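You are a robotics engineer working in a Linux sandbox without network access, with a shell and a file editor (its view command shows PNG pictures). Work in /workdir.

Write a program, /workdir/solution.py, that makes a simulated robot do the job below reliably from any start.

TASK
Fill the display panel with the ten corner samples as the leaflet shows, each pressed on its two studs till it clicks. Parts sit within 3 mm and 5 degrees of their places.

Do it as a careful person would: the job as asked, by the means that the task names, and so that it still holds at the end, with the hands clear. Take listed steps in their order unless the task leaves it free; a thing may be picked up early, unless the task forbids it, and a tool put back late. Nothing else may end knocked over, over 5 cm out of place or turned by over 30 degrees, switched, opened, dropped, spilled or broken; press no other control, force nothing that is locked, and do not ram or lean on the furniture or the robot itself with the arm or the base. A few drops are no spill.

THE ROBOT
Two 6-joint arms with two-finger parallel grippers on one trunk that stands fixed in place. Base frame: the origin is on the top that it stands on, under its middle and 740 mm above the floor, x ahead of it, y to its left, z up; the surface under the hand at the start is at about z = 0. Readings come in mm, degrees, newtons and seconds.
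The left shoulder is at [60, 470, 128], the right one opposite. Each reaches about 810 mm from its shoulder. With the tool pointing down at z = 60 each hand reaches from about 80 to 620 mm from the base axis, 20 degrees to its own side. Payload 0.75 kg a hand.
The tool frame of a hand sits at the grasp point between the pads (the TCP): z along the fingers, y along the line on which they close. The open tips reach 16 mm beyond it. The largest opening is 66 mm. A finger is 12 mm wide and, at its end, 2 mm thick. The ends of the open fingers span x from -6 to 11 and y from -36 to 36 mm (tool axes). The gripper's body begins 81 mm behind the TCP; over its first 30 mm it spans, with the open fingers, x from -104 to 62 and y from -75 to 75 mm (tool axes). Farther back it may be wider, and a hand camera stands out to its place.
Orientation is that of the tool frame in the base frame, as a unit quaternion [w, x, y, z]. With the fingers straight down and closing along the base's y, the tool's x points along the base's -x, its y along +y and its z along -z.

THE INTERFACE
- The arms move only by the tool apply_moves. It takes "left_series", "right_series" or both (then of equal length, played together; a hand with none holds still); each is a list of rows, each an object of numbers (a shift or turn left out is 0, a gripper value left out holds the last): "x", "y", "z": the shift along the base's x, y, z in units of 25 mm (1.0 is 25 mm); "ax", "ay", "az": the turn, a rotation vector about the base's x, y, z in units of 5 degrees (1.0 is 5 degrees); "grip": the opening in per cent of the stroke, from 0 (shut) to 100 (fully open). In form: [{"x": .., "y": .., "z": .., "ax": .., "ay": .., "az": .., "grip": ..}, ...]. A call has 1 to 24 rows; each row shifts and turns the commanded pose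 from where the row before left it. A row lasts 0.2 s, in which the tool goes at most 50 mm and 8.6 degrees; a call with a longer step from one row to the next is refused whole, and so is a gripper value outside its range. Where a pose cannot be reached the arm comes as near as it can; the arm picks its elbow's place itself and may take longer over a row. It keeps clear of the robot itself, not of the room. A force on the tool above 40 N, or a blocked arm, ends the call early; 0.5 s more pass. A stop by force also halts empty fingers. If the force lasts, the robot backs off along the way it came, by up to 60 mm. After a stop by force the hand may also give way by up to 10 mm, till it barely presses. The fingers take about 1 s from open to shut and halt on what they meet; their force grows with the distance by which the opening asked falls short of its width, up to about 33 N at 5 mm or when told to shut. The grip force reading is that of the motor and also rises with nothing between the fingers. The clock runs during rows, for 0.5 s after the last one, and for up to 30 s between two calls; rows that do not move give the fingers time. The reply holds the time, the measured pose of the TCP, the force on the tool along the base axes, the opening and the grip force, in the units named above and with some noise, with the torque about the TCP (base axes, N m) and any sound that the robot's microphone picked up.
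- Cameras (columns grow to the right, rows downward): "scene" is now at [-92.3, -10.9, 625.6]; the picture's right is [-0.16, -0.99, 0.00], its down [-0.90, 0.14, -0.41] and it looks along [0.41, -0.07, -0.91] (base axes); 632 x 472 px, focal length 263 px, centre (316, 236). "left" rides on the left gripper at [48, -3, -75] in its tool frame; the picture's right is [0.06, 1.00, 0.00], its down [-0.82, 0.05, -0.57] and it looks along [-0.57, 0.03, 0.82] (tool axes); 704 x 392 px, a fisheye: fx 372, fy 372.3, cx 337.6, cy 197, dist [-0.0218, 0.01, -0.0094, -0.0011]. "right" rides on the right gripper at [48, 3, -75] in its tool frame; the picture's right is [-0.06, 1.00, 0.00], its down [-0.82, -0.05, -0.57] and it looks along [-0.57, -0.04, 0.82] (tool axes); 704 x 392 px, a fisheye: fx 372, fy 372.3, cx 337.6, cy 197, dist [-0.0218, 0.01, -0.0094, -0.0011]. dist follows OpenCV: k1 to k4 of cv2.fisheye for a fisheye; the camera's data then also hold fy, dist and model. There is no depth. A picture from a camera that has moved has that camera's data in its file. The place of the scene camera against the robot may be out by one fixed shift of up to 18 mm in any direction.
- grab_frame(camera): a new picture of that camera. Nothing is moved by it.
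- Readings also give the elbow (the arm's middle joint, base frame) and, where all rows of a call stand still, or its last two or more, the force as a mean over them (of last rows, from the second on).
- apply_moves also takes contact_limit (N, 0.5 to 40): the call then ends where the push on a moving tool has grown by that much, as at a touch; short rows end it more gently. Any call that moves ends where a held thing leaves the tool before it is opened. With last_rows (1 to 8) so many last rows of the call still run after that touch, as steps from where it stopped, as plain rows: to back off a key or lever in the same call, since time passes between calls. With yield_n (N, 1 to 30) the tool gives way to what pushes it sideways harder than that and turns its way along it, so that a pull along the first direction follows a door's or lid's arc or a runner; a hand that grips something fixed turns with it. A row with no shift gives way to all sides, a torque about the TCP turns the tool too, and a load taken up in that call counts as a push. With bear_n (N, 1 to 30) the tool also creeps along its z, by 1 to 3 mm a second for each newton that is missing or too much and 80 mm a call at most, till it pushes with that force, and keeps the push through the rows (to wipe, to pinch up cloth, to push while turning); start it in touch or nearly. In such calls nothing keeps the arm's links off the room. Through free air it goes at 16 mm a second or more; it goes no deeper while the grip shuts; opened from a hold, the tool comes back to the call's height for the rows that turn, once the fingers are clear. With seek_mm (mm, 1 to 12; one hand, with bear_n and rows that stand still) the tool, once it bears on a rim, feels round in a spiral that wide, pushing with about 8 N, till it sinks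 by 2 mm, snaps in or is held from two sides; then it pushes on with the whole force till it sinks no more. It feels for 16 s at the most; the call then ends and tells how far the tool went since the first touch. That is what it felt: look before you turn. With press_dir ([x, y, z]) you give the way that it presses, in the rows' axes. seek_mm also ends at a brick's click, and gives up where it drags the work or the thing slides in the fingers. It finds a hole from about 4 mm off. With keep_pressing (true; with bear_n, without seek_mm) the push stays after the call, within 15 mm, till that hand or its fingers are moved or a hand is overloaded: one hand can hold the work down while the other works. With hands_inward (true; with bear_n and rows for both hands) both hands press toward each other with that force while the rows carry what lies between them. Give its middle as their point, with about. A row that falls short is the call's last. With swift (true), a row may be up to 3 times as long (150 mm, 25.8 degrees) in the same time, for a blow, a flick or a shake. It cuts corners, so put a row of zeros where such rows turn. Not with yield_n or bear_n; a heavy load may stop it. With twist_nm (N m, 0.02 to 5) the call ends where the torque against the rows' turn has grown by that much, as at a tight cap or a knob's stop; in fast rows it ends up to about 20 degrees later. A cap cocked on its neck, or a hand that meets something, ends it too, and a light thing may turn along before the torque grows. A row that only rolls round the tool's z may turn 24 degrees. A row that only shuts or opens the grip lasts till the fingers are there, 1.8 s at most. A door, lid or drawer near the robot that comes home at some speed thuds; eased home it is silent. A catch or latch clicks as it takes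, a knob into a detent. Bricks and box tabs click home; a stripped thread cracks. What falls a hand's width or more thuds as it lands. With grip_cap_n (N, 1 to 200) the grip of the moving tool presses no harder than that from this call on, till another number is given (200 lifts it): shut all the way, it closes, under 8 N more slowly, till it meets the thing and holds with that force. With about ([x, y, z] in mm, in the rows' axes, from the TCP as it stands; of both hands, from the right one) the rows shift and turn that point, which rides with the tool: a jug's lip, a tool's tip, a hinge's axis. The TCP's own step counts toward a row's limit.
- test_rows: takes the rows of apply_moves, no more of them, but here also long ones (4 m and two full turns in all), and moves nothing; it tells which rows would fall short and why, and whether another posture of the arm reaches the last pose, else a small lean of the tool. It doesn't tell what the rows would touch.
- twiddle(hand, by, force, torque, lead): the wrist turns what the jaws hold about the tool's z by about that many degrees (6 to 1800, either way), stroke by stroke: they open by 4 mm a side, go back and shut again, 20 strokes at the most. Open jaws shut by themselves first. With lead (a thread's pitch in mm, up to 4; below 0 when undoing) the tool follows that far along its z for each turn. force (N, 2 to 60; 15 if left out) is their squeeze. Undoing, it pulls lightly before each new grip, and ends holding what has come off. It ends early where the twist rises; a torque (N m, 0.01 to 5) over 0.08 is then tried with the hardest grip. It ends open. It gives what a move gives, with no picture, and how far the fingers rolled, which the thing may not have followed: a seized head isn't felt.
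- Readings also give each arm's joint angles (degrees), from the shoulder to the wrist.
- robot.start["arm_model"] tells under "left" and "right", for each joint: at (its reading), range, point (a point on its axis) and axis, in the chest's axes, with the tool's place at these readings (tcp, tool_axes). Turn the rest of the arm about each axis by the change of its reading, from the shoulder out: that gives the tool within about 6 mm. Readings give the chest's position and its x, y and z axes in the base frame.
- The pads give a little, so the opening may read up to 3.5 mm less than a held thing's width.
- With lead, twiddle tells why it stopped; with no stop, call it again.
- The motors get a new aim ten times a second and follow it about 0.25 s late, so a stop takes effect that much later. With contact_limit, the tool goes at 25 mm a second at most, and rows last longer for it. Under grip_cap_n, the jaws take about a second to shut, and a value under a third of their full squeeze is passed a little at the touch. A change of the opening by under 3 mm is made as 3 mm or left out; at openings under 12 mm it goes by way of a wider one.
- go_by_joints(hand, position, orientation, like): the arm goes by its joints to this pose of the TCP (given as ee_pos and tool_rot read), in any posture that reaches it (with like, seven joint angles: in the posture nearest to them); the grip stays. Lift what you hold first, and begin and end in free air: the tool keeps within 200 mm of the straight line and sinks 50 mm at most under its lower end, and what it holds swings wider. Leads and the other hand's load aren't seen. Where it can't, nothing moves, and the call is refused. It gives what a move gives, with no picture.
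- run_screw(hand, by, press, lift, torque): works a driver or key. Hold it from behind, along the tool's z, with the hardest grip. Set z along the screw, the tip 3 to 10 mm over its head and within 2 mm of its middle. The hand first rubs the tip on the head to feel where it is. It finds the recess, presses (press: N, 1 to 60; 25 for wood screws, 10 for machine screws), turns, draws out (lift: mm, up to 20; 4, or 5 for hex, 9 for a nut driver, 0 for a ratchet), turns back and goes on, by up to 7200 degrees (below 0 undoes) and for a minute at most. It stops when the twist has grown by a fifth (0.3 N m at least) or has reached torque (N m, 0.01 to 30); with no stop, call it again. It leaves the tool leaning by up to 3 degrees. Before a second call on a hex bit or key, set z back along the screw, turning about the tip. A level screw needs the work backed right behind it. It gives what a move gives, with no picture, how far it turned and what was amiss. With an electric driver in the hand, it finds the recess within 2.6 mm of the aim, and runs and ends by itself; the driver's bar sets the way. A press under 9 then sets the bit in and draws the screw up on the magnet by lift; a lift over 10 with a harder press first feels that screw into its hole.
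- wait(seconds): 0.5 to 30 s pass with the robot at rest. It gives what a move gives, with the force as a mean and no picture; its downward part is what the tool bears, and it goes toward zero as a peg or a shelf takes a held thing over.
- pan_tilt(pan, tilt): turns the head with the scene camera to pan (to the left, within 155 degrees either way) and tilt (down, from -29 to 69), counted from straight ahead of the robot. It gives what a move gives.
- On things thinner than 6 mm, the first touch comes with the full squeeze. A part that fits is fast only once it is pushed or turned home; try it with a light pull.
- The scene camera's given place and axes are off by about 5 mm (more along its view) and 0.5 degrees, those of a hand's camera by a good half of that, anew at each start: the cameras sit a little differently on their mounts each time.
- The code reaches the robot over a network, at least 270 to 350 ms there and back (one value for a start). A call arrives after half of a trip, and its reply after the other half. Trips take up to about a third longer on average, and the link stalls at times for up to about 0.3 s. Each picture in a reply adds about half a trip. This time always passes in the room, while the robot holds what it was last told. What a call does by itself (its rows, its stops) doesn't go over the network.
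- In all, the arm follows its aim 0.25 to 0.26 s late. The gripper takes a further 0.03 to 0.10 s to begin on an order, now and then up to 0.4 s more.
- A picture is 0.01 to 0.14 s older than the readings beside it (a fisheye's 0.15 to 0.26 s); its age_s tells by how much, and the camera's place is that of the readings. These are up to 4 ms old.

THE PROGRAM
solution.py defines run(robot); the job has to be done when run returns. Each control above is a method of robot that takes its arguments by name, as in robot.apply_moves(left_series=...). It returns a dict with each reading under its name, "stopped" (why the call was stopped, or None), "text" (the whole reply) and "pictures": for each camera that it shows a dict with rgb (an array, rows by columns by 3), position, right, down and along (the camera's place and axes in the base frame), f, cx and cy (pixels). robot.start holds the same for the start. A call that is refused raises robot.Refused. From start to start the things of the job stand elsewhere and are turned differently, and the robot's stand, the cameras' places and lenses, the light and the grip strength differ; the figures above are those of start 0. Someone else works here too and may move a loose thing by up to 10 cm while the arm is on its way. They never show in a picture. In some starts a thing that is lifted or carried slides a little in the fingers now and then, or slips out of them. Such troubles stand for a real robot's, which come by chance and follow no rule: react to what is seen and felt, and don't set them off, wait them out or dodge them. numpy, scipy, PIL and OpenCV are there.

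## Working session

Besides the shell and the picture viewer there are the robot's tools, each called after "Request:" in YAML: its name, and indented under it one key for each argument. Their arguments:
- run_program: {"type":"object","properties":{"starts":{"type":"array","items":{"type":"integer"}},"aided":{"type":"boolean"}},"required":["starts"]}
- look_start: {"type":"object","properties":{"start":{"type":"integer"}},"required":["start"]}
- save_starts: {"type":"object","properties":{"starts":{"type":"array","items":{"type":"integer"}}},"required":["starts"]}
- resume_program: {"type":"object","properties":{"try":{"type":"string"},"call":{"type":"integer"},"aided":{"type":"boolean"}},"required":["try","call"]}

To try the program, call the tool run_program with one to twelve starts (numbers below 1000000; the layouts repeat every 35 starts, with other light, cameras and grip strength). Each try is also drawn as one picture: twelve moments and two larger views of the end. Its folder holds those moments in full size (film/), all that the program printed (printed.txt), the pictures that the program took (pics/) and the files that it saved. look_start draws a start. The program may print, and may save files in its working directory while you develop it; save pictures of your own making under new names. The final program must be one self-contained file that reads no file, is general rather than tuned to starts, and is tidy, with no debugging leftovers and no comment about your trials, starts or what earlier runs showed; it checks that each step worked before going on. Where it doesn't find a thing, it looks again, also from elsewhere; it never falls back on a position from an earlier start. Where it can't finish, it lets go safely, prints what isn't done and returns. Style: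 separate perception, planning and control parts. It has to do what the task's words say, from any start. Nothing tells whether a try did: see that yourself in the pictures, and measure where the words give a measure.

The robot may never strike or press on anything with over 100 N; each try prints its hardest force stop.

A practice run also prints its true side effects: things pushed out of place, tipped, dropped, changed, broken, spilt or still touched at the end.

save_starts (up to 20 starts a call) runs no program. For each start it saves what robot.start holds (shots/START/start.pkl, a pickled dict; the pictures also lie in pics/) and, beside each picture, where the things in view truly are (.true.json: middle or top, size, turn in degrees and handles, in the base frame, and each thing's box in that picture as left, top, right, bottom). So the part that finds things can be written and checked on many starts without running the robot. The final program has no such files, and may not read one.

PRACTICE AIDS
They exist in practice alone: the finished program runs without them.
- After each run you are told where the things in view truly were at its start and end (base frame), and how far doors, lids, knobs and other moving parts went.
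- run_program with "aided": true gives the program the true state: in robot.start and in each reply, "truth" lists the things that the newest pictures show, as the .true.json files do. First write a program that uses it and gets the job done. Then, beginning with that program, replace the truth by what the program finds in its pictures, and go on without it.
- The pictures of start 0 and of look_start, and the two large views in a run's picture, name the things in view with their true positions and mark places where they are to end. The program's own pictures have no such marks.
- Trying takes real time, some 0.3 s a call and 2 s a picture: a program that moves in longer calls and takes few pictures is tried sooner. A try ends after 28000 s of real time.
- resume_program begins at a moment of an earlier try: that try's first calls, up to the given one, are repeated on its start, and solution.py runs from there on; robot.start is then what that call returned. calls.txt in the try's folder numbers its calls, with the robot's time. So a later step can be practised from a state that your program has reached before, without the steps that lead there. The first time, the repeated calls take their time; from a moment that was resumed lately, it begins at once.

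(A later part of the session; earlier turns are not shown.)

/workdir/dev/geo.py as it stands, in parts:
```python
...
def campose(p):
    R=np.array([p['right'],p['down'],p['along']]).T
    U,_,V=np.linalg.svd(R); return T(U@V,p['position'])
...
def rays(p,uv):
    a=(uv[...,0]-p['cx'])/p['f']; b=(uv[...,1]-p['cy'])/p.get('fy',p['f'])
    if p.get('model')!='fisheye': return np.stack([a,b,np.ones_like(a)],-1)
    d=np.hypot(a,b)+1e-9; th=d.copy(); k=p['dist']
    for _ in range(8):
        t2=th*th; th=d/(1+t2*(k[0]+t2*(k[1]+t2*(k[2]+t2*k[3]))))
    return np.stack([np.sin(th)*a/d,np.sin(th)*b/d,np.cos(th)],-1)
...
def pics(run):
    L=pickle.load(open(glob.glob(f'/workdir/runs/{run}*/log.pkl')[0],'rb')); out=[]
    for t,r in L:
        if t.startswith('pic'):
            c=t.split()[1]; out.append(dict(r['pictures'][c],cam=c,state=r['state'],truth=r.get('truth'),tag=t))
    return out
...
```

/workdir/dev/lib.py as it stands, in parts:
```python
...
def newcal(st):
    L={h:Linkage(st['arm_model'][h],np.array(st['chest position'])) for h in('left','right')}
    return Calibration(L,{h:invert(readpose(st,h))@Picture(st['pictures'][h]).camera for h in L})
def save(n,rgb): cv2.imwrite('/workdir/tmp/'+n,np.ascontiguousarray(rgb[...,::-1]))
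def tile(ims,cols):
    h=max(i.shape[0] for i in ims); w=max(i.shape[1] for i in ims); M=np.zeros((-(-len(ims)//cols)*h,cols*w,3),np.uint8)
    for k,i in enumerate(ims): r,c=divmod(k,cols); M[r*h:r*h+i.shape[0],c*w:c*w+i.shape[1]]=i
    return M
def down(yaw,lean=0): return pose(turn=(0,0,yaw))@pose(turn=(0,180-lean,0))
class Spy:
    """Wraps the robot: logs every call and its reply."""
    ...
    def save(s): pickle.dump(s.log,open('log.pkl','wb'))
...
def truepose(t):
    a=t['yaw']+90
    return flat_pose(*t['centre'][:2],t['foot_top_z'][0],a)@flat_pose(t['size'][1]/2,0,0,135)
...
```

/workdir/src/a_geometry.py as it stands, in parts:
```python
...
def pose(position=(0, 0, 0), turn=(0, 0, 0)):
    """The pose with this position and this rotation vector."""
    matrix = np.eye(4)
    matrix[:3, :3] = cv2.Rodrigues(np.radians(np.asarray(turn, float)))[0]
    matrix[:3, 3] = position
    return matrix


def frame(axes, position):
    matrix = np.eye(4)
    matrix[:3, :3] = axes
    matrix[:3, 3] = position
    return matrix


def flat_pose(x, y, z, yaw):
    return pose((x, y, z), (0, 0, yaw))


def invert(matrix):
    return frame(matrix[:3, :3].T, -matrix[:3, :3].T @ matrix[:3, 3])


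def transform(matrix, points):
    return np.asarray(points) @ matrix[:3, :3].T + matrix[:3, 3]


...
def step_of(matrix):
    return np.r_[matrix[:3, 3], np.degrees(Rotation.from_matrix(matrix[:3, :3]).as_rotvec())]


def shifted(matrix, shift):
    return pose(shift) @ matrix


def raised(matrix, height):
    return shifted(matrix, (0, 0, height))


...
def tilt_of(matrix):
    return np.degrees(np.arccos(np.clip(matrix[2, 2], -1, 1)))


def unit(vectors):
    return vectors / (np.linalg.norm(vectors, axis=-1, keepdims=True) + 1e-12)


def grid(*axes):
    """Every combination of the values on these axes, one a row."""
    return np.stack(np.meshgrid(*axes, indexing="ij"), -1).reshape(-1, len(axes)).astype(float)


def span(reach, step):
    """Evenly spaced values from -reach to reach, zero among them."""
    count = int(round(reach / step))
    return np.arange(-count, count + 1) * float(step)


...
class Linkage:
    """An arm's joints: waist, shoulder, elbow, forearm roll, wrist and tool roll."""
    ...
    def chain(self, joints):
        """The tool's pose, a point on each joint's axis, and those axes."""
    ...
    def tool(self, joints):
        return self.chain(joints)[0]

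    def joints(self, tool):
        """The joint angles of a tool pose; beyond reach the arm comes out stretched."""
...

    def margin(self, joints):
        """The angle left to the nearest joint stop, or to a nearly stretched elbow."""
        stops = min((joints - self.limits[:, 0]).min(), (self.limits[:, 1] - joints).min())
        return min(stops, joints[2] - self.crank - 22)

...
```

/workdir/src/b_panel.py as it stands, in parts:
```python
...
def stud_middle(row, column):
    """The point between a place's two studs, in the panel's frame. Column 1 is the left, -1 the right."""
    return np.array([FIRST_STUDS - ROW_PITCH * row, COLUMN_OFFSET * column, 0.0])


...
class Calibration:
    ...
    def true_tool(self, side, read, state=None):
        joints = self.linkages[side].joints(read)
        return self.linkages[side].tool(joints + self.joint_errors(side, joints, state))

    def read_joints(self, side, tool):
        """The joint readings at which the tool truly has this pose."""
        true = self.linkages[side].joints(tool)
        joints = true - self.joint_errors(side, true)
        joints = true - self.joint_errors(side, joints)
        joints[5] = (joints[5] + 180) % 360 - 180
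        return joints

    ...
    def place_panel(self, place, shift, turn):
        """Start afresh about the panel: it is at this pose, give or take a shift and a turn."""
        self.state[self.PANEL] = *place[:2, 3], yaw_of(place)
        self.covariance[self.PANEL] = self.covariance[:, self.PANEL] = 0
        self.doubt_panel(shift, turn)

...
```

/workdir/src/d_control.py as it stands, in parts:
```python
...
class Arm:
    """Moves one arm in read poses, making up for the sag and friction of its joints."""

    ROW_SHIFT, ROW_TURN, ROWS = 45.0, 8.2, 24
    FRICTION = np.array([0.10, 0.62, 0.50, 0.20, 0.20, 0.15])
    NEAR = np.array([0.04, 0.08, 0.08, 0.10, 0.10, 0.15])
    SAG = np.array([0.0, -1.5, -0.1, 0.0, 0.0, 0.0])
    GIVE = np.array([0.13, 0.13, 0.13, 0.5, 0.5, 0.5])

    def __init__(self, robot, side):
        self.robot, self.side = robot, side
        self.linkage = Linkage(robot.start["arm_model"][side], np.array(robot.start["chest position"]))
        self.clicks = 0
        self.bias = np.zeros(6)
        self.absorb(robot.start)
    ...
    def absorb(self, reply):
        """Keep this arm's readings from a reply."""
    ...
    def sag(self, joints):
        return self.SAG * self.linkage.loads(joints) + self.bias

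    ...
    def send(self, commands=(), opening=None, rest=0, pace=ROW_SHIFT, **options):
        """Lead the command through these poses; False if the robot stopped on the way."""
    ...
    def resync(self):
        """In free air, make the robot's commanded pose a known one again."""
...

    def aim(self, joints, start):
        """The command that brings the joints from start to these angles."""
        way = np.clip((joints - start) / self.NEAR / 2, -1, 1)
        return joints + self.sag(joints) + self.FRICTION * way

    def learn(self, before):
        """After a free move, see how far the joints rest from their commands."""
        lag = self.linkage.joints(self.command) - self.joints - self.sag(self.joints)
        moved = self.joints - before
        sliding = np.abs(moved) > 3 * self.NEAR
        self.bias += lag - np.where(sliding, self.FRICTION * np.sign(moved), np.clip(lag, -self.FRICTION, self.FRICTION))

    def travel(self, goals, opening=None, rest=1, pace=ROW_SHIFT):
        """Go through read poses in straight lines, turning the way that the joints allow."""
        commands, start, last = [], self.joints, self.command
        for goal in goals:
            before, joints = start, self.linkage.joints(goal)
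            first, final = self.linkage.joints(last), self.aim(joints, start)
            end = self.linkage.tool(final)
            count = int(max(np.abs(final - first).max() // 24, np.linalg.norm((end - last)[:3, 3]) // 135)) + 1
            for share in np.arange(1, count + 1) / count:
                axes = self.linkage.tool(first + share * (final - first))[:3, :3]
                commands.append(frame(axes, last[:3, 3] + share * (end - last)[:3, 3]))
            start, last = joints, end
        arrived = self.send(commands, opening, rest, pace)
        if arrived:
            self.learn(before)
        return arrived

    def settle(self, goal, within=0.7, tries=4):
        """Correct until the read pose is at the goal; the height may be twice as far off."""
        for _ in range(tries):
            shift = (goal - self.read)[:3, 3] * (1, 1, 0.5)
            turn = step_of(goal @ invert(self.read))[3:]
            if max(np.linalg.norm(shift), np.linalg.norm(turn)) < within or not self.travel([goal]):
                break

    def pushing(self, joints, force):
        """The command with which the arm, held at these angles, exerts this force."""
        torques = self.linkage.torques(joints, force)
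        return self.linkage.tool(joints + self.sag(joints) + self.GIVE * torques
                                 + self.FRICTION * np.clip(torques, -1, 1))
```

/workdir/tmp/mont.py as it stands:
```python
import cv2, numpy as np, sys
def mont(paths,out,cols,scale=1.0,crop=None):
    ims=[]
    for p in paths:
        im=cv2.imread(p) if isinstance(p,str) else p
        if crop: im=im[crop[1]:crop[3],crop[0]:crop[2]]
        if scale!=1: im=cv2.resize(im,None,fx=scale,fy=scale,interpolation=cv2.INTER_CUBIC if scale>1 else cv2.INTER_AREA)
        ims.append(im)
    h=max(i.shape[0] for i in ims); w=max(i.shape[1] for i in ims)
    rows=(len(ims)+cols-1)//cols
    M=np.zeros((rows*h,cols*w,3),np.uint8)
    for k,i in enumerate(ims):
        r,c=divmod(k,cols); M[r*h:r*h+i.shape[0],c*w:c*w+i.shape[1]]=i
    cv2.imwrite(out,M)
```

```bash
cd /workdir; cut -c1-170 runs/015_start12/printed.txt | head -42; python -c "
import sys; sys.path.insert(0,'tmp')
from mont import *
import glob
f=sorted(glob.glob('runs/015_start12/pics/*scene.png')); print(f)
mont(f[-3:-1],'tmp/m0.png',2,1.2)"
```

```text
park 3.8 err [-2.3  1.2 -1.2] [-0.11  0.   -0.11] bias [-0.46  0.44 -0.53  0.    0.08 -0.58] q [  0. -31. 124.  -0.  87.   1.] 
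park 7.7 err [-2.3  1.1 -1.4] [-0.23 -0.23 -0.  ] bias [-0.55  0.6  -0.67  0.26  0.29 -0.57] q [  1. -31. 124.  -0.  86.   1.] 
view 13.3 err [-3.6 -2.   1.5] [-0.   -0.46  0.23] bias [ 0.15  0.55 -0.43 -0.5   0.07  0.23] q [-64.  33.  52.   0.  95. -64.] 
    (266, np.float64(0.96), array([3.83, 3.07, 0.97])) [362.28 -10.55   0.8 ] [ 0.05  0.04 -0.09] [2.91 2.91 2.94]
view 20.3 err [-2.4 -0.9  0.7] [-0.43  0.44  0.18] bias [ 0.18  0.82 -0.77  0.12  0.19  0.36] q [-50.  36.  60.  -1.  83.  85.] 
    (247, np.float64(0.77), array([ 1.73, -0.86, -0.39])) [361.94 -10.7    0.95] [ 0.62 -0.39 -0.4 ] [1.63 1.8  2.31]
view 25.5 err [ 1.7  1.1 -1.6] [0.43 0.12 0.02] bias [-0.01  0.45 -0.51 -0.01 -0.16  0.24] q [-62.  35.  66.  -4.  94. -17.] 
    (176, np.float64(0.72), array([0.3 , 0.25, 0.43])) [361.91  -9.79   0.62] [ 1.2  -0.44 -0.5 ] [0.6  1.28 1.85]
margin -22.0
over 30.6 err [-3.9  3.8  0.5] [-0.23 -0.34 -0.08] bias [ 0.06  4.29 -7.85 -0.12  3.74  0.21] q [-48.  59.  21.   0. 100.  87.] 
lower 31.8 err [ -3.7   3.1 -10.8] [ 0.55  0.48 -0.18] bias [ 0.12  0.9  -3.91 -0.12  1.87  0.21] q [-48.  60.  23.   0.  98.  87.] 
  again 33.0 err [-1.4  1.3 16.3] [-1.03 -0.8  -0.18] bias [ 0.12  0.84 -0.51 -0.12 -0.18  0.13] q [-48.  61.  17.  -0. 101.  87.] 
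  again 34.2 err [-1.1  0.6 -0.7] [-0.11 -0.04  0.03] bias [ 0.12  1.37 -1.65 -0.12  0.53  0.13] q [-48.  63.  15.  -0. 102.  87.] 
lower 35.5 err [-2.   1.1  1. ] [ 0.   -0.    0.03] bias [ 0.18  0.53  0.33 -0.12 -0.21  0.14] q [-48.  64.  14.   0. 102.  87.] 
  again 36.7 err [-2.3  2.2 -5.2] [0.4  0.54 0.18] bias [ 0.18  1.65 -3.85 -0.12  1.6   0.22] q [-48.  64.  15.  -0. 102.  87.] 
  again 38.0 err [-0.8  2.4 -0.7] [ 0.19 -0.17 -0.23] bias [ 0.18  0.98 -1.05 -0.44  0.07 -0.13] q [-48.  63.  16.   0. 101.  87.] 
margin 14.169534887939534
over 42.7 err [ 0.3  2.1 -1. ] [ 0.16 -0.26 -0.19] bias [ 0.14 -0.   -0.5  -0.04 -0.09  0.04] q [-63.  43.  53.   6.  67. 161.] 
lower 43.9 err [0.4 0.4 6. ] [-0.61 -0.16  0.18] bias [ 0.1   0.78 -0.9  -0.04  0.14  0.16] q [-63.  43.  54.   6.  65. 160.] 
  again 45.1 err [ 1.1 -0.5  2.7] [-0.03 -0.04  0.02] bias [ 0.03  0.65 -0.15 -0.04 -0.43  0.16] q [-63.  44.  53.   6.  66. 161.] 
  again 46.4 err [-1.1  0.9 -4.6] [0.37 0.04 0.06] bias [ 0.15  0.63 -0.74 -0.04 -0.08  0.19] q [-63.  44.  54.   6.  65. 160.] 
lower 47.7 err [-0.1 -1.8  3. ] [-0.32 -0.18 -0.15] bias [ 0.23  0.65 -0.27 -0.04 -0.2   0.19] q [-63.  45.  53.   6.  65. 161.] 
  again 48.9 err [-0.4  0.9 -2.6] [ 0.17  0.11 -0.13] bias [ 0.23  0.65 -0.74 -0.04  0.16  0.17] q [-63.  45.  54.   6.  64. 161.] 
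  again 50.1 err [ 0.2  1.3 -0.4] [0.23 0.1  0.25] bias [ 0.23  0.65 -0.83 -0.04 -0.05  0.17] q [-63.  45.  54.   6.  65. 160.] 
view 62.9 err [ 2.7 -1.7  0.7] [0.11 0.23 0.23] bias [-0.1   0.67 -0.66 -0.    0.2   0.09] q [63. 33. 52.  0. 95. 63.] 
    (259, np.float64(0.96), array([ 0.62, 10.42,  1.73])) [365.53  -8.35   1.23] [ 1.5  -0.36 -0.35] [2.71 2.91 2.92]
view 69.5 err [ 0.  -1.7 -0.4] [-0.17  0.19 -0.39] bias [ 0.04  0.76 -0.89 -0.04  0.1  -0.16] q [ 50.  37.  60.   0.  84. -85.] 
    (232, np.float64(0.88), array([-0.67,  8.97,  0.25])) [363.52  -9.55   0.97] [-1.38  1.76  1.49] [0.81 1.76 2.33]
view 74.6 err [-0.3  0.5 -0.8] [-0.01  0.06  0.21] bias [-0.02  0.61 -0.8  -0.05  0.1   0.01] q [63. 35. 66.  5. 93. 17.] 
    (176, np.float64(0.88), array([ 0.45, -0.94,  0.08])) [362.13  -9.96   0.71] [-1.25  2.69  0.03] [0.52 1.3  1.89]
margin -22.0
over 79.4 err [-4.  -5.4  2.8] [ 0.46 -0.69 -0.03] bias [ -0.02   6.22 -11.17   0.15   5.65   0.01] q [ 48.  57.  24.  -0.  98. -87.] 
lower 80.7 err [-5.6 -4.5  0.2] [-0.02  0.26 -0.13] bias [-0.02  1.83 -3.01 -0.04  1.08 -0.12] q [ 48.  58.  26.   0.  97. -87.] 
  again 81.9 err [-1.2 -1.9  5. ] [ 0.5  -0.58 -0.03] bias [-0.02  3.48 -5.21 -0.04  2.39 -0.12] q [ 48.  60.  21.  -0.  99. -87.] 
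  again 83.2 err [-2.5 -3.1 -0.8] [-0.04 -0.11 -0.03] bias [-0.02  3.48 -5.44 -0.04  2.42 -0.12] q [ 48.  60.  22.  -0.  98. -87.] 
lower 84.5 err [-2.7 -1.6 -2.3] [-0.   -0.    0.08] bias [-0.11  3.11 -6.   -0.04  2.74 -0.12] q [ 48.  60.  23.   0.  97. -87.] 
  again 85.7 err [-2.4 -2.8 -1.6] [-0.17  0.19  0.23] bias [-0.11  1.91 -3.76 -0.04  1.44 -0.03] q [ 48.  60.  22.   0.  98. -87.] 
  again 86.9 err [-1.5 -2.4 -1.4] [ 0.11 -0.04 -0.18] bias [-0.11  4.48 -7.6  -0.04  3.45 -0.03] q [ 48.  60.  23.   0.  97. -87.] 
margin 14.168397432962337
over 91.6 err [3.  7.2 3.7] [ 0.01 -0.15 -0.4 ] bias [-0.23  0.52 -1.4   0.16  0.17 -0.37] q [  63.   46.   47.   -6.   70. -161.] 
lower 92.8 err [ 0.4  0.6 -0.2] [ 0.32 -0.2   0.19] bias [-0.21  0.66 -1.78  0.16  0.8  -0.37] q [  63.   44.   54.   -6.   65. -161.] 
  again 94.1 err [0.3 1.4 4.4] [0.33 0.05 0.33] bias [-0.21  0.66 -1.04 -0.4   0.34  0.06] q [  63.   44.   53.   -6.   66. -161.] 
['runs/015_start12/pics/000_scene.png', 'runs/015_start12/pics/007_scene.png', 'runs/015_start12/pics/074_scene.png', 'runs/015_start12/pics/076_scene.png', 'runs/015_start12/pics/078_scene.png']
```

View /workdir/tmp/m0.png

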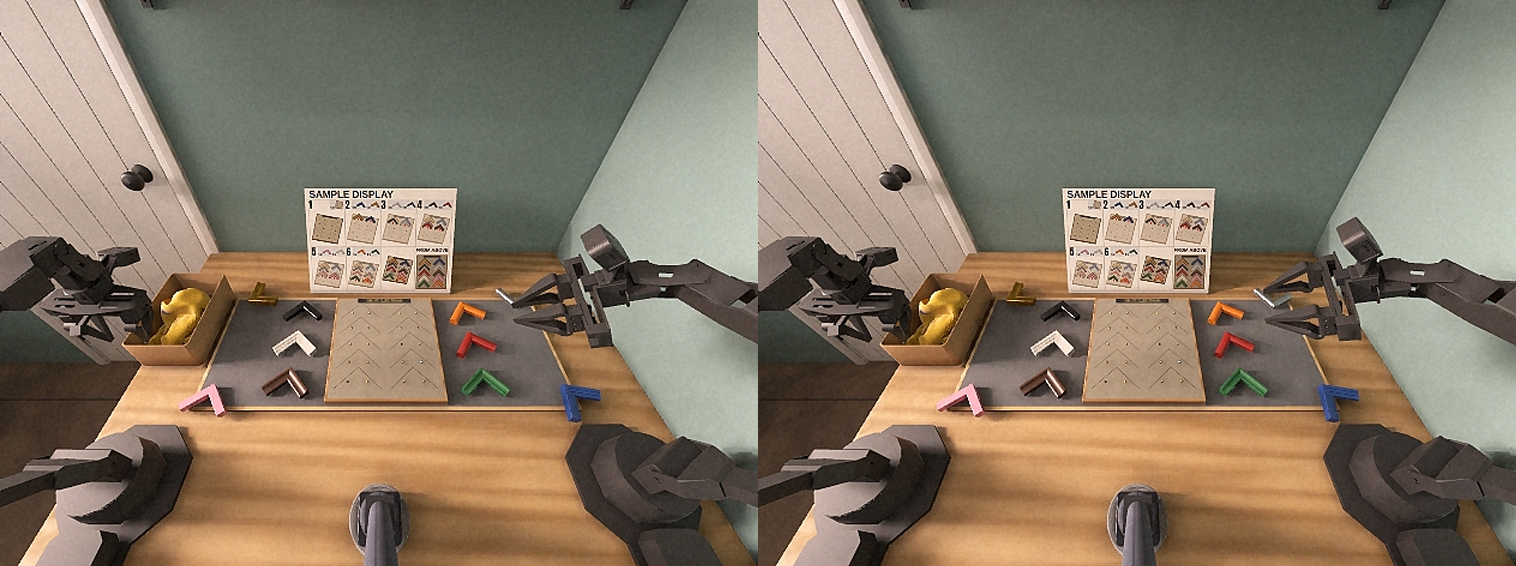

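```bash
cd /workdir; cat > solution.py <<'E'
import sys; sys.path.insert(0,'/workdir/dev')
from lib import *
def run(robot):
    R=Spy(robot)
    try: go(R)
    finally: R.save()
def go(R):
    a=Arm(R,'right'); a.resync(); L=a.linkage; out=[]
    g=shifted(down(135),(355,-61,110)); a.travel([g],rest=5)
    q0=L.joints(a.command)
    for j,st,n in((1,.2,12),(2,.2,10),(4,.1,9),(0,.05,9),(3,.1,9),(5,.1,9)):
        q=q0.copy()
        for k,s in enumerate([1]*(n*2//3)+[-1]*n+[1]*n):
            q[j]+=s*st; a.send([L.tool(q)],rest=1); out.append((j,q.copy(),a.read.copy(),a.force,R.last['t']))
        a.send([L.tool(q0)],rest=1)
    for k in range(4):
        q=q0.copy(); q[1]+=(1.3,-1.3)[k%2]; a.send([L.tool(q)]); out.append((6,q.copy(),a.read.copy(),a.force,R.last['t']))
        for m in range(3): a.absorb(R.wait(seconds=.5)); out.append((6,q.copy(),a.read.copy(),a.force,R.last['t']))
    pickle.dump((L.__dict__,out),open('id.pkl','wb'))
    a.travel([shifted(down(0),(330,-200,200))]); R.pan_tilt(pan=-25,tilt=45)
    for g in(shifted(down(30,50),(330,-70,330)),shifted(down(30,50),(330,-70,330))@pose(turn=(0,0,90))):
        print(L.joints(g)); a.travel([g],opening=66,rest=4); R.grab_frame(camera='scene')
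    a.send(opening=30,rest=4); R.grab_frame(camera='scene')
E
```

```text
(no output)
```

Request:
run_program:
  starts: [12]

```text
start 12: the program ran to its end; ended at 243 s after 186 calls; force stops 0; side effects: none; picture: runs/016_start12/film.png
truly, at the start (base frame, mm): gold corner sample middle [517.0, 344.0, 19.0], turned 42.0 degrees; black corner sample middle [464.0, 210.0, 18.0], turned -89.0 degrees; red corner sample middle [358.0, -240.0, 18.0], turned -77.0 degrees; white corner sample middle [358.0, 210.0, 18.0], turned -91.0 degrees; green corner sample middle [253.0, -240.0, 18.0], turned -92.0 degrees; blue corner sample middle [215.0, -434.0, 19.0], turned -55.0 degrees; silver corner sample middle [507.0, -394.0, 18.0], turned 75.0 degrees; brown corner sample middle [252.0, 210.0, 19.0], turned -94.0 degrees; pink corner sample middle [213.0, 377.0, 18.0], turned -98.0 degrees; orange corner sample middle [463.0, -240.0, 18.0], turned -76.0 degrees; display panel middle [357.0, -15.0, 20.0], turned -90.0 degrees; sample job board middle [357.0, -15.0, 5.0], turned -90.0 degrees; leaflet middle [642.0, -4.0, 133.0], turned -90.0 degrees
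truly, at the end (base frame, mm): gold corner sample middle [517.0, 344.0, 19.0], turned 42.0 degrees; black corner sample middle [464.0, 210.0, 18.0], turned -89.0 degrees; red corner sample middle [358.0, -240.0, 18.0], turned -77.0 degrees; white corner sample middle [358.0, 210.0, 18.0], turned -91.0 degrees; green corner sample middle [253.0, -240.0, 18.0], turned -92.0 degrees; blue corner sample middle [215.0, -434.0, 19.0], turned -55.0 degrees; silver corner sample middle [507.0, -394.0, 18.0], turned 75.0 degrees; brown corner sample middle [252.0, 210.0, 19.0], turned -94.0 degrees; pink corner sample middle [213.0, 377.0, 18.0], turned -98.0 degrees; orange corner sample middle [463.0, -240.0, 18.0], turned -76.0 degrees; display panel middle [357.0, -15.0, 20.0], turned -90.0 degrees; sample job board middle [357.0, -15.0, 5.0], turned -90.0 degrees; leaflet middle [642.0, -4.0, 133.0], turned -90.0 degrees
[ 66.98  -1.27  85.68 -33.38  56.87  45.63]
[ 66.98  -1.27  85.68 -33.38  56.87 135.63]
```

```bash
cd /workdir; cat > tmp/t_id.py <<'E'
import sys; sys.path.insert(0,'/workdir/dev')
from lib import *
import matplotlib; matplotlib.use('Agg'); import matplotlib.pyplot as plt
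d,out=pickle.load(open(glob.glob('runs/016*/id.pkl')[0],'rb')); L=Linkage.__new__(Linkage); L.__dict__=d
fig,ax=plt.subplots(2,4,figsize=(15,7)); ax=ax.ravel()
for j in range(7):
    o=[x for x in out if x[0]==j]; jj=1 if j==6 else j
    qc=np.array([x[1] for x in o]); qr=np.array([L.joints(x[2]) for x in o]); p=np.array([x[2][:3,3] for x in o])
    _,P,A=L.chain(qr[0]); v=np.cross(A[jj],p[0]-P[jj])*np.pi/180
    m=qr[0,jj]+(p-p[0])@v/(v@v) if j!=5 else qr[:,5]
    if j<6: ax[j].plot(qc[:,j],m,'.-'); ax[j].plot(qc[:,j],qr[:,j],'r.',ms=3); ax[j].axis('equal')
    else: ax[j].plot([x[4] for x in o],m,'.-')
    ax[j].set_title(f'j{j} {np.linalg.norm(v):.1f} mm/deg'); ax[j].grid()
plt.tight_layout(); plt.savefig('tmp/m0.png',dpi=90)
f=sorted(glob.glob('runs/016*/pics/*scene.png'))[-3:]
cv2.imwrite('tmp/m1.png',tile([cv2.resize(cv2.imread(x)[60:360,150:520],None,fx=1.6,fy=1.6,interpolation=cv2.INTER_CUBIC) for x in f],3))
E
python tmp/t_id.py
```

```text
Traceback (most recent call last):
  File "/workdir/tmp/t_id.py", line 3, in <module>
    import matplotlib; matplotlib.use('Agg'); import matplotlib.pyplot as plt
    ^^^^^^^^^^^^^^^^^
ModuleNotFoundError: No module named 'matplotlib'
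```

```bash
cd /workdir; cat > tmp/t_id.py <<'E'
import sys; sys.path.insert(0,'/workdir/dev')
from lib import *
d,out=pickle.load(open(glob.glob('runs/016*/id.pkl')[0],'rb')); L=Linkage.__new__(Linkage); L.__dict__=d
for j in range(7):
    o=[x for x in out if x[0]==j]; jj=1 if j==6 else j
    qc=np.array([x[1] for x in o]); qr=np.array([L.joints(x[2]) for x in o]); p=np.array([x[2][:3,3] for x in o])
    _,P,A=L.chain(qr[0]); v=np.cross(A[jj],p[0]-P[jj])*np.pi/180
    m=qr[0,jj]+(p-p[0])@v/(v@v) if j!=5 else qr[:,5]
    print(f'j{j} {np.linalg.norm(v):.1f} mm/deg, off-axis motion',np.linalg.norm(p-p[0]-(m-m[0])[:,None]*v,axis=1).max().round(1))
    print(' cmd',' '.join('%4d'%round(100*x) for x in qc[:,jj]-qc[0,jj])); print(' pos',' '.join('%4d'%round(100*x) for x in m-qc[0,jj]))
f=sorted(glob.glob('runs/016*/pics/*scene.png'))[-3:]
cv2.imwrite('tmp/m1.png',tile([cv2.resize(cv2.imread(x)[60:360,150:520],None,fx=1.6,fy=1.6,interpolation=cv2.INTER_CUBIC) for x in f],3))
E
python tmp/t_id.py
```

```text
j0 8.8 mm/deg, off-axis motion 1.3
 cmd    0    5   10   15   20   25   20   15   10    5    0   -5  -10  -15  -20  -15  -10   -5    0    5   10   15   20   25
 pos  -18  -17  -17  -16   -9   -9   -9   -8   -7   -8   -8   -5   -6   -7  -18  -20  -20  -21  -21  -20  -19  -10   -4   -3
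j1 8.8 mm/deg, off-axis motion 3.5
 cmd    0   20   40   60   80  100  120  140  120  100   80   60   40   20    0  -20  -40  -60  -80 -100  -80  -60  -40  -20    0   20   40   60   80  100  120  140
 pos   17   23   65   65   97   98  138  140  142  142  141  140  139  135  132  125  101   99   86   39   39   37   36   29   27   27   28   67   68   86   94  117
j2 6.7 mm/deg, off-axis motion 2.6
 cmd    0   20   40   60   80  100   80   60   40   20    0  -20  -40  -60  -80 -100  -80  -60  -40  -20    0   20   40   60   80  100
 pos   15   34   34   52   76   84   82   75   55   49   33   16  -29  -34  -73  -82  -99 -100  -65  -29   -3   11   14   51   77   98
j3 3.5 mm/deg, off-axis motion 1.5
 cmd    0   10   20   30   40   50   40   30   20   10    0  -10  -20  -30  -40  -30  -20  -10    0   10   20   30   40   50
 pos  -12   -3    0    1    0   58   38   10    8    8    6  -20  -20  -23  -52  -53  -52  -53  -38  -38  -38  -36   25   23
j4 3.5 mm/deg, off-axis motion 4.3
 cmd    0   10   20   30   40   50   40   30   20   10    0  -10  -20  -30  -40  -30  -20  -10    0   10   20   30   40   50
 pos   -4  -15  -19  -21  -25  -27    3    0   -4  -59  -59  -59  -61  -63  -64  -68  -68  -68  -68  -43  -45  -45  -45  -35
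j5 0.0 mm/deg, off-axis motion 2.0
 cmd    0   10   20   30   40   50   40   30   20   10    0  -10  -20  -30  -40  -30  -20  -10    0   10   20   30   40   50
 pos  -40  -40    4   15   15   15   15   15   15   15   14  -28  -29  -35  -36  -36  -36  -37  -36  -36  -10  -11  -12  -18
j6 8.8 mm/deg, off-axis motion 1.5
 cmd    0    0    0    0 -260 -260 -260 -260    0    0    0    0 -260 -260 -260 -260
 pos   52   55   54   54  -50  -56  -64  -69   21   25   27   28  -75  -81  -83  -86
```

View /workdir/tmp/m1.png

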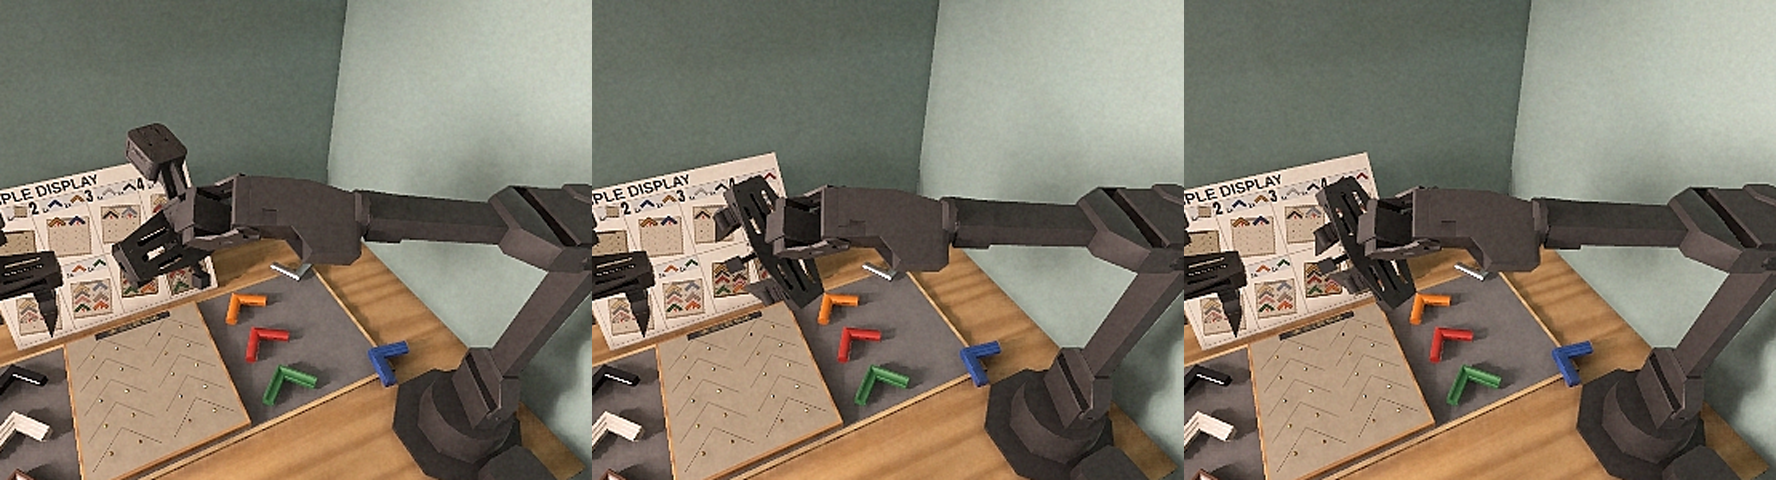

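```bash
cd /workdir; cat > tmp/t_w.py <<'E'
import sys; sys.path.insert(0,'/workdir/dev')
from lib import *
import geo
p=geo.pics('014')[0]; C=geo.campose(p)
for n,uv in dict(far_right=(990,260),right=(1130,545),near_right=(1262,826),far_left=(288,260),near_left=(15,826),base_r=(962,635),base_r2=(1075,577),base_r3=(995,577),base_l=(299,632),base_l2=(263,579),board=(1001,554),board2=(928,353),board3=(348,350),board4=(287,552)).items():
    d=C[:3,:3]@geo.rays(p,np.array(uv)/2.); z=20 if 'base' in n else 9 if 'board' in n else 0; print(n,C[:3,3]+d*(z-C[2,3])/d[2])
ims=[cv2.imread(f'shots/{s}/pics/000_scene.png') for s in(15,3,21,26)]
cv2.imwrite('tmp/m0.png',tile(ims,2))
E
python tmp/t_w.py
```

```text
far_right [ 739.87 -603.78    0.  ]
right [ 214.53 -599.31    0.  ]
near_right [ -73.77 -591.19    0.  ]
far_left [740.19 579.77   0.  ]
near_left [-73.47 579.01   0.  ]
base_r [ 100.16 -352.75   20.  ]
base_r2 [ 165.79 -500.27   20.  ]
base_r3 [ 165.81 -409.94   20.  ]
base_l [103.57 356.86  20.  ]
base_l2 [163.64 415.79  20.  ]
board [ 198.84 -433.87    9.  ]
board2 [ 518.92 -435.19    9.  ]
board3 [525.15 418.82   9.  ]
board4 [201.61 406.34   9.  ]
```

View /workdir/tmp/m0.png

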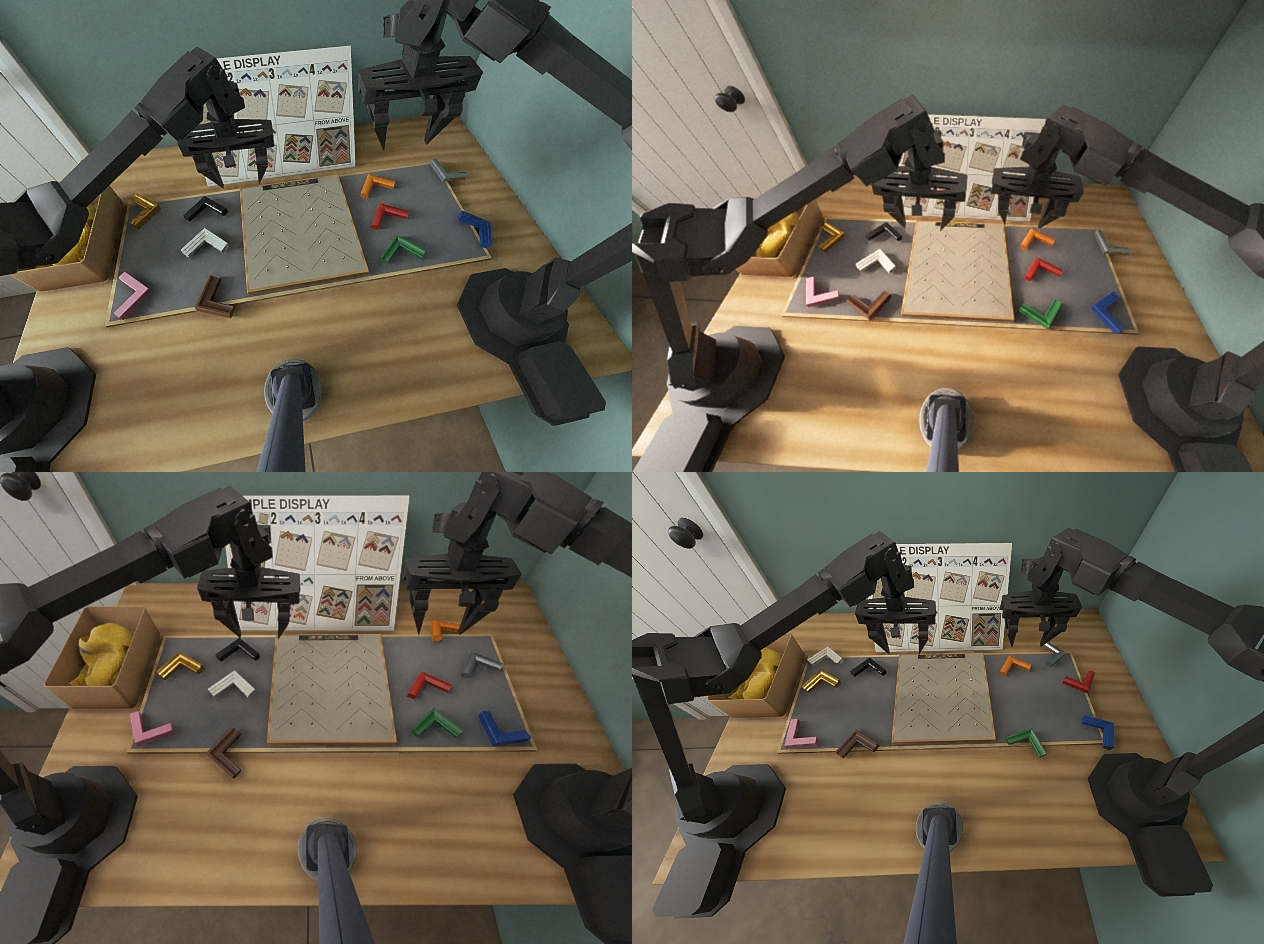

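```bash
cd /workdir/src; cat > b_sample.py <<'E'


# ======================================================================
# Perception: the corner samples
# ======================================================================

LEG = 76.0
HOLE = np.array([41.1, 9.1])


class Moulding:
    """A mitred corner sample. Its frame lies at the foot of the outer corner, x and y along the legs.

    The profile runs from the outer foot over the top to the inner foot, as (inward, up).
    """

    def __init__(self, profile):
        self.profile = np.array(profile, float)
        self.width, self.height = self.profile.max(0)

    def top(self, x, y):
        inward = np.minimum(x, y)
        inside = (inward >= 0) & (inward <= self.width) & (np.maximum(x, y) <= LEG)
        return np.where(inside, np.interp(inward, *self.profile[1:-1].T), -99)

    def hides(self, points, eye, margin=0.0):
        """Whether the sample lies between these points and the eye, all in its own frame."""
        path = points[:, None] + unit(eye - points)[:, None] * np.arange(1.0, 48, 1.0)[:, None]
        hidden = np.zeros(len(points), bool)
        for dx, dy in ((0, 0),) if margin == 0 else margin * grid((-1, 1), (-1, 1)):
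            below = path[..., 2] < self.top(path[..., 0] + dx, path[..., 1] + dy) + margin - 0.12
            hidden |= (below & (path[..., 2] > 0)).any(1)
        return hidden


def box(w, h):
    return Moulding([(0, 0), (0, h), (w, h), (w, 0)])


MOULDINGS = dict(gold=box(23, 20), brown=box(23, 20), white=box(21.5, 18), blue=box(21.5, 19), orange=box(21, 18),
                 red=box(20, 18), green=box(20, 18), silver=box(19, 17), black=box(17.5, 18), pink=box(17.5, 17))
E
cat > c_planning.py <<'E'


# ======================================================================
# Planning
# ======================================================================

# The leaflet's steps in their order: sample, row from the far end, column (1 left, -1 right).
LEAFLET = [("blue", 0, -1), ("gold", 0, 1), ("silver", 1, -1), ("black", 1, 1), ("brown", 2, -1),
           ("red", 2, 1), ("pink", 3, -1), ("white", 3, 1), ("orange", 4, -1), ("green", 4, 1)]

STROKE = 66.0
TIP = 17.0
TIP_GAP = 4.5
BOARD_HALF, BOARD_TOP = np.array([165.0, 430.0]), 9.0
DOWN = pose(turn=(0, 180, 0))


@dataclass
class Sample:
    name: str
    row: int
    column: int
    place: np.ndarray = None
    seated: bool = False

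    @property
    def moulding(self):
        return MOULDINGS[self.name]

    @property
    def seat(self):
        """Where the sample belongs, in the panel's frame."""
        return flat_pose(*stud_middle(self.row, self.column), 135) @ pose((-HOLE.mean(), -HOLE.mean(), 0))


class Solids:
    """Boxes with rounded upright edges, to keep clear of."""

    def __init__(self):
        self.backs, self.halves, self.radii = [], [], []

    def add(self, place, low, high, radius=0.0):
        low, high = np.array(low, float), np.array(high, float)
        self.backs.append(invert(place @ pose((low + high) / 2)))
        self.halves.append((high - low) / 2)
        self.radii.append(radius)

    def add_sample(self, moulding, place):
        self.add(place, (0, 0, 0), (LEG, moulding.width, moulding.height))
        self.add(place, (0, 0, 0), (moulding.width, LEG, moulding.height))

    def distances(self, points):
        """From each point to the nearest solid; below zero inside one."""
        backs = np.array(self.backs)
        out = np.abs(points @ backs[:, :3, :3].transpose(0, 2, 1) + backs[:, None, :3, 3]) - np.array(self.halves)[:, None]
        level = np.linalg.norm(np.maximum(out[..., :2], 0), axis=2) + np.minimum(out[..., :2].max(2), 0)
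        level -= np.array(self.radii)[:, None]
        up = out[..., 2]
        return (np.hypot(np.maximum(level, 0), np.maximum(up, 0)) + np.minimum(np.maximum(level, up), 0)).min(0)


def hand_spheres(opening):
    """The hand as spheres (x, y, z, radius) in the tool's frame; the radii include a safe gap."""
    spheres = []
    for side, behind in product((1, -1), (0, 5, 10, 16, 24, 34, 46, 60, 76)):
        thickness = 2 + 0.4 * behind
        for x, y in product((-6, 0, 6 + min(behind / 6, 5)), (0, thickness)):
            spheres.append((x, side * (opening / 2 + y), TIP - behind, 1.5 + behind / 12))
    spheres += [(x, y, z, 12) for x, y, z in grid((-25, 25), span(75, 25), (-85, -120))]
    spheres += [(x, y, z, 12) for x, y, z in grid((-100, -75, 58), (-20, 20), (-85, -120))]
    return np.array(spheres)


def sample_spheres(moulding, gap):
    along = np.linspace(0, LEG, 7)
    leg = grid(along, (0, moulding.width), (0, moulding.height))
    return np.c_[np.r_[leg, leg[:, [1, 0, 2]]], np.full(2 * len(leg), gap)]


@dataclass
class Grasp:
    """Which arm holds a sample, and the tool's pose in the sample's frame."""
    side: str
    hold: np.ndarray
    flipped: bool
    cost: float = 0.0


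def holds(moulding):
    """Ways to pinch a leg across its width: (tool in the sample's frame, camera at the leg's end?, cost)."""
    for leg, flipped, lean in product((0, 1), (False, True), (0, 10, 20, 28)):
        along = moulding.width + 15 if not flipped else 42
        tips = np.array([along, moulding.width / 2, TIP_GAP + 6 * np.sin(np.radians(lean))])
        upright = flat_pose(*(tips[[1, 0, 2]] if leg else tips), 90 * leg)
        hold = upright @ pose(turn=(0, lean, 0)) @ pose(turn=(0, 0, 180 * flipped)) @ DOWN @ pose((0, 0, -TIP))
        yield hold, flipped, 2.0 * flipped + (lean / 14) ** 2


class Planner:
    """Chooses grasps and routes, in true poses, that the arms reach and that touch nothing."""

    CARRY = 14.0

    def __init__(self, calibration, samples):
        self.calibration, self.samples = calibration, samples
        self.board = None

    def solids(self, without=None):
        """The room as known: what lies on the board, and zones round the board where things stand."""
        solids, board, panel = Solids(), self.board, self.calibration.panel()
        (x, y), far = BOARD_HALF, 900
        solids.add(np.eye(4), (-far, -far, -50), (far, far, 0))
        solids.add(board, (-x, -y, -50), (x, y, 0))
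        solids.add(panel, (*-PANEL_HALF, -50), (*PANEL_HALF, 0))
        solids.add(board, (-far, -far, -50), (far, -y - 158, far))
        solids.add(board, (-55, y + 15, -50), (far, far, 81))
        solids.add(board, (-30, y + 40, -50), (far, far, 105))
        solids.add(board @ pose((x + 17, 0, 0), (0, 25, 0)), (0, -255, -50), (100, 305, 300))
        solids.add(np.eye(4), (0, 0, 0), (0, 0, far), 45)
        for linkage in self.calibration.linkages.values():
            foot = pose((*linkage.shoulder[:2], 0))
            solids.add(foot, (-60, -60, 0), (52, 60, 20), 55)
            solids.add(foot, (0, 0, 0), (0, 0, 140), 72)
        for sample in self.samples:
            if sample is not without and (sample.seated or sample.place is not None):
                solids.add_sample(sample.moulding, panel @ sample.seat if sample.seated else sample.place)
        return solids

    def clearance(self, solids, side, tool, spheres):
        """The least gap that the arm and these spheres, which ride with the tool, leave."""
        linkage = self.calibration.linkages[side]
        joints = linkage.joints(tool)
        _, points, _ = linkage.chain(joints)
        corner = transform(pose(linkage.shoulder, (0, 0, joints[0])) @ pose(turn=(0, joints[1], 0)), (0, 0, 300))
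        centres = np.vstack([transform(tool, spheres[:, :3]), corner, points[2], points[4]])
        return (solids.distances(centres) - np.r_[spheres[:, 3], 58, 58, 58]).min()

    def margin(self, side, *tools):
        linkage = self.calibration.linkages[side]
        return min(linkage.margin(self.calibration.read_joints(side, tool)) for tool in tools)

    def carry_height(self):
        """How high a carried sample's underside goes."""
        tops = [sample.moulding.height for sample in self.samples if sample.seated]
        return PANEL_TOP + max(tops, default=STUD_HEIGHT) + self.CARRY

    @staticmethod
    def viewpoint(tool):
        """Where the hand's camera sees the sample that the tool is to take."""
        return tool @ pose((15, 0, -50))

    def stand_cost(self, solids, side, tool, opening, *also):
        """How tight it is to stand at a pose and above it; infinite where it can't be done."""
        margin = self.margin(side, tool, *also)
        if margin < 3:
            return np.inf
        gap = min(self.clearance(solids, side, where, hand_spheres(opening)) for where in (tool, *also))
        return np.inf if gap < -1.5 else 3 * max(0, 1 - margin / 14) ** 2 + 2 * max(0, 1 - gap / 2)

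    def grasps(self, sample, start, goal):
        """The grasps that take a sample at one pose and put it down at another, best first."""
        solids, width, found = self.solids(sample), sample.moulding.width, []
        for side, (hold, flipped, cost) in product(self.calibration.linkages, holds(sample.moulding)):
            taking = start @ hold
            cost += self.stand_cost(solids, side, taking, width + 14, raised(taking, 25), self.viewpoint(taking))
            if goal is not None and np.isfinite(cost):
                cost += self.stand_cost(solids, side, goal @ hold, width + 5, raised(goal @ hold, 36))
            if np.isfinite(cost):
                found.append(Grasp(side, hold, flipped, cost))
        return sorted(found, key=lambda grasp: grasp.cost)

    def route(self, side, start, goal, spheres, least_height, without=None):
        """Poses that lead from start to goal: up, across, if need be by way of the open board, and down."""
        linkage, solids = self.calibration.linkages[side], self.solids(without)
        hub = transform(self.board, (-20, 220 * np.sign(linkage.shoulder[1]), 0))
        best, widest = None, -np.inf
        for extra, share in product((0, 30, 70), (None, 0.5, 0.0, 1.0)):
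            ends = [raised(end, max(0, least_height + extra - end[2, 3])) for end in (start, goal)]
            stops = list(ends)
            if share is not None:
                first, last = (self.calibration.read_joints(side, end) for end in ends)
                stops.insert(1, self.over_hub(side, first + share * (last - first), (*hub[:2], least_height + extra)))
            gap = min(self.leg_clearance(solids, side, a, b, spheres) for a, b in zip(stops, stops[1:]))
            if gap > widest + 0.5 or best is None:
                best, widest = stops, gap
            if gap > 2:
                break
        return best + [goal]

    def over_hub(self, side, joints, position):
        """An upright tool at a position, with its roll joint as in this posture."""
        linkage = self.calibration.linkages[side]
        upright = linkage.joints(frame(DOWN[:3, :3], position))
        return self.calibration.true_tool(side, linkage.tool(np.r_[upright[:5], joints[5]]))

    def leg_clearance(self, solids, side, start, goal, spheres):
        linkage = self.calibration.linkages[side]
        first, last = (self.calibration.read_joints(side, end) for end in (start, goal))
        gap = np.inf
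        for read in linkage.between(first, last, 12, 30):
            if linkage.margin(linkage.joints(read)) < -4:
                return -99
            gap = min(gap, self.clearance(solids, side, self.calibration.true_tool(side, read), spheres))
        return gap
E
python - <<'E'
import re
p='/workdir/src/a_geometry.py'; s=open(p).read()
s=s.replace('''    def margin(self, joints):''','''    def between(self, first, last, turn, shift):
        """Poses in steps of at most this turn and shift, on a straight line from one posture to another."""
        start, end = self.tool(first)[:3, 3], self.tool(last)[:3, 3]
        count = int(max(np.abs(last - first).max() // turn, np.linalg.norm(end - start) // shift)) + 1
        return [frame(self.tool(first + share * (last - first))[:3, :3], start + share * (end - start))
                for share in np.arange(1, count + 1) / count]

    def margin(self, joints):''')
s=s.replace("joints[2] - self.crank - 22)","joints[2] - self.crank - 24)")
open(p,'w').write(s)
p='/workdir/src/d_control.py'; s=open(p).read()
a=s.index('    def aim(self'); b=s.index('    def pushing(')
s=s[:a]+'''    def aim(self, joints, start):
        """The command that brings the joints from start to these angles."""
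        way = np.clip((joints - start) / self.NEAR / 3, -1, 1)
        return joints + self.sag(joints) + self.FRICTION * way

    def learn(self, before):
        """After a free move, see how far the joints rest from their commands."""
        lag = self.linkage.joints(self.command) - self.joints - self.sag(self.joints)
        moved = self.joints - before
        friction = np.where(np.abs(moved) > 3 * self.NEAR, self.FRICTION * np.sign(moved),
                            np.clip(lag, -self.FRICTION, self.FRICTION))
        self.bias += 0.6 * (lag - friction)

    def travel(self, goals, opening=None, rest=1, pace=ROW_SHIFT):
        """Go through read poses in straight lines, turning the way that the joints allow."""
        commands, start, first = [], self.joints, self.linkage.joints(self.command)
        for goal in goals:
            before, joints = start, self.linkage.joints(goal)
            last = self.aim(joints, start)
            commands += self.linkage.between(first, last, 24, 135)
            start, first = joints, last
        arrived = self.send(commands, opening, rest, pace)
        if arrived:
            self.learn(before)
        return arrived

    def settle(self, goal, across=1.0, up=2.0, tries=4):
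        """Correct until the read pose is this near to the goal."""
        for _ in range(tries):
            shift = (goal - self.read)[:3, 3]
            turn = np.linalg.norm(step_of(goal @ invert(self.read))[3:])
            if (np.hypot(*shift[:2]) < across and abs(shift[2]) < up and turn < 0.8) or not self.travel([goal]):
                break

'''+s[b:]
s=s.replace("FRICTION = np.array([0.10, 0.62, 0.50, 0.20, 0.20, 0.15])","FRICTION = np.array([0.15, 0.55, 0.30, 0.25, 0.22, 0.25])")
s=s.replace("SAG = np.array([0.0, -1.5, -0.1, 0.0, 0.0, 0.0])","SAG = np.array([0.0, -0.8, -1.2, 0.0, 0.0, 0.0])")
open(p,'w').write(s)
E
cd /workdir; cat > tmp/t_plan.py <<'E'
import sys; sys.path.insert(0,'/workdir/dev')
from lib import *
from collections import Counter
cnt=Counter()
for s in range(35):
    st=pickle.load(open(f'shots/{s}/start.pkl','rb')); C=newcal(st)
    Tt={t['name'].split()[0]:t for t in json.load(open(f'shots/{s}/pics/000_scene.true.json'))['things']}
    C.place_panel(flat_pose(*Tt['display']['centre'][:2],25,0),1,1)
    S=[Sample(*l) for l in LEAFLET]
    for x in S:
        x.place=truepose(Tt[x.name]); 
        if Tt[x.name]['tilt']: x.place[2,3]=9
    P=Planner(C,S); P.board=flat_pose(*Tt['display']['centre'][:2],9,0); out=[]; t0=time.time()
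    for x in S:
        g=P.grasps(x,x.place,C.panel()@x.seat)
        if not g: out.append(f'{x.name}:NONE({len(P.grasps(x,x.place,None))})')
        else:
            b=g[0]; lean=round(180-tilt_of(b.hold)); cnt[x.name,b.side[0],b.flipped,lean]+=1
            if b.cost>5: out.append(f'{x.name}:{b.side[0]}{int(b.flipped)}/{lean}/{b.cost:.1f}')
        x.seated=True
    if out: print(s,*out)
print(round(time.time()-t0,1),' '.join(f'{k[0]}-{k[1]}{int(k[2])}/{k[3]}:{v}' for k,v in sorted(cnt.items())))
E
OMP_NUM_THREADS=1 timeout 500 python tmp/t_plan.py
```

```text
4 blue:r1/0/6.4 pink:l1/10/5.4
9 pink:NONE(8)
12 pink:l1/10/5.4
14 pink:NONE(8)
15 gold:NONE(3) pink:NONE(7)
17 gold:NONE(3)
22 gold:NONE(8)
23 brown:NONE(9)
28 gold:NONE(6)
2.9 black-l0/0:34 black-l1/10:1 blue-r0/0:28 blue-r1/0:7 brown-l0/20:25 brown-l1/10:8 brown-r0/20:1 gold-l1/0:24 gold-l1/10:7 green-r0/0:2 green-r0/10:23 green-r0/20:1 green-r1/10:9 orange-r0/0:35 pink-l0/10:21 pink-l1/10:11 red-r0/0:1 red-r0/10:34 silver-r0/0:30 silver-r0/10:3 silver-r1/10:2 white-l0/0:34 white-l0/10:1
```

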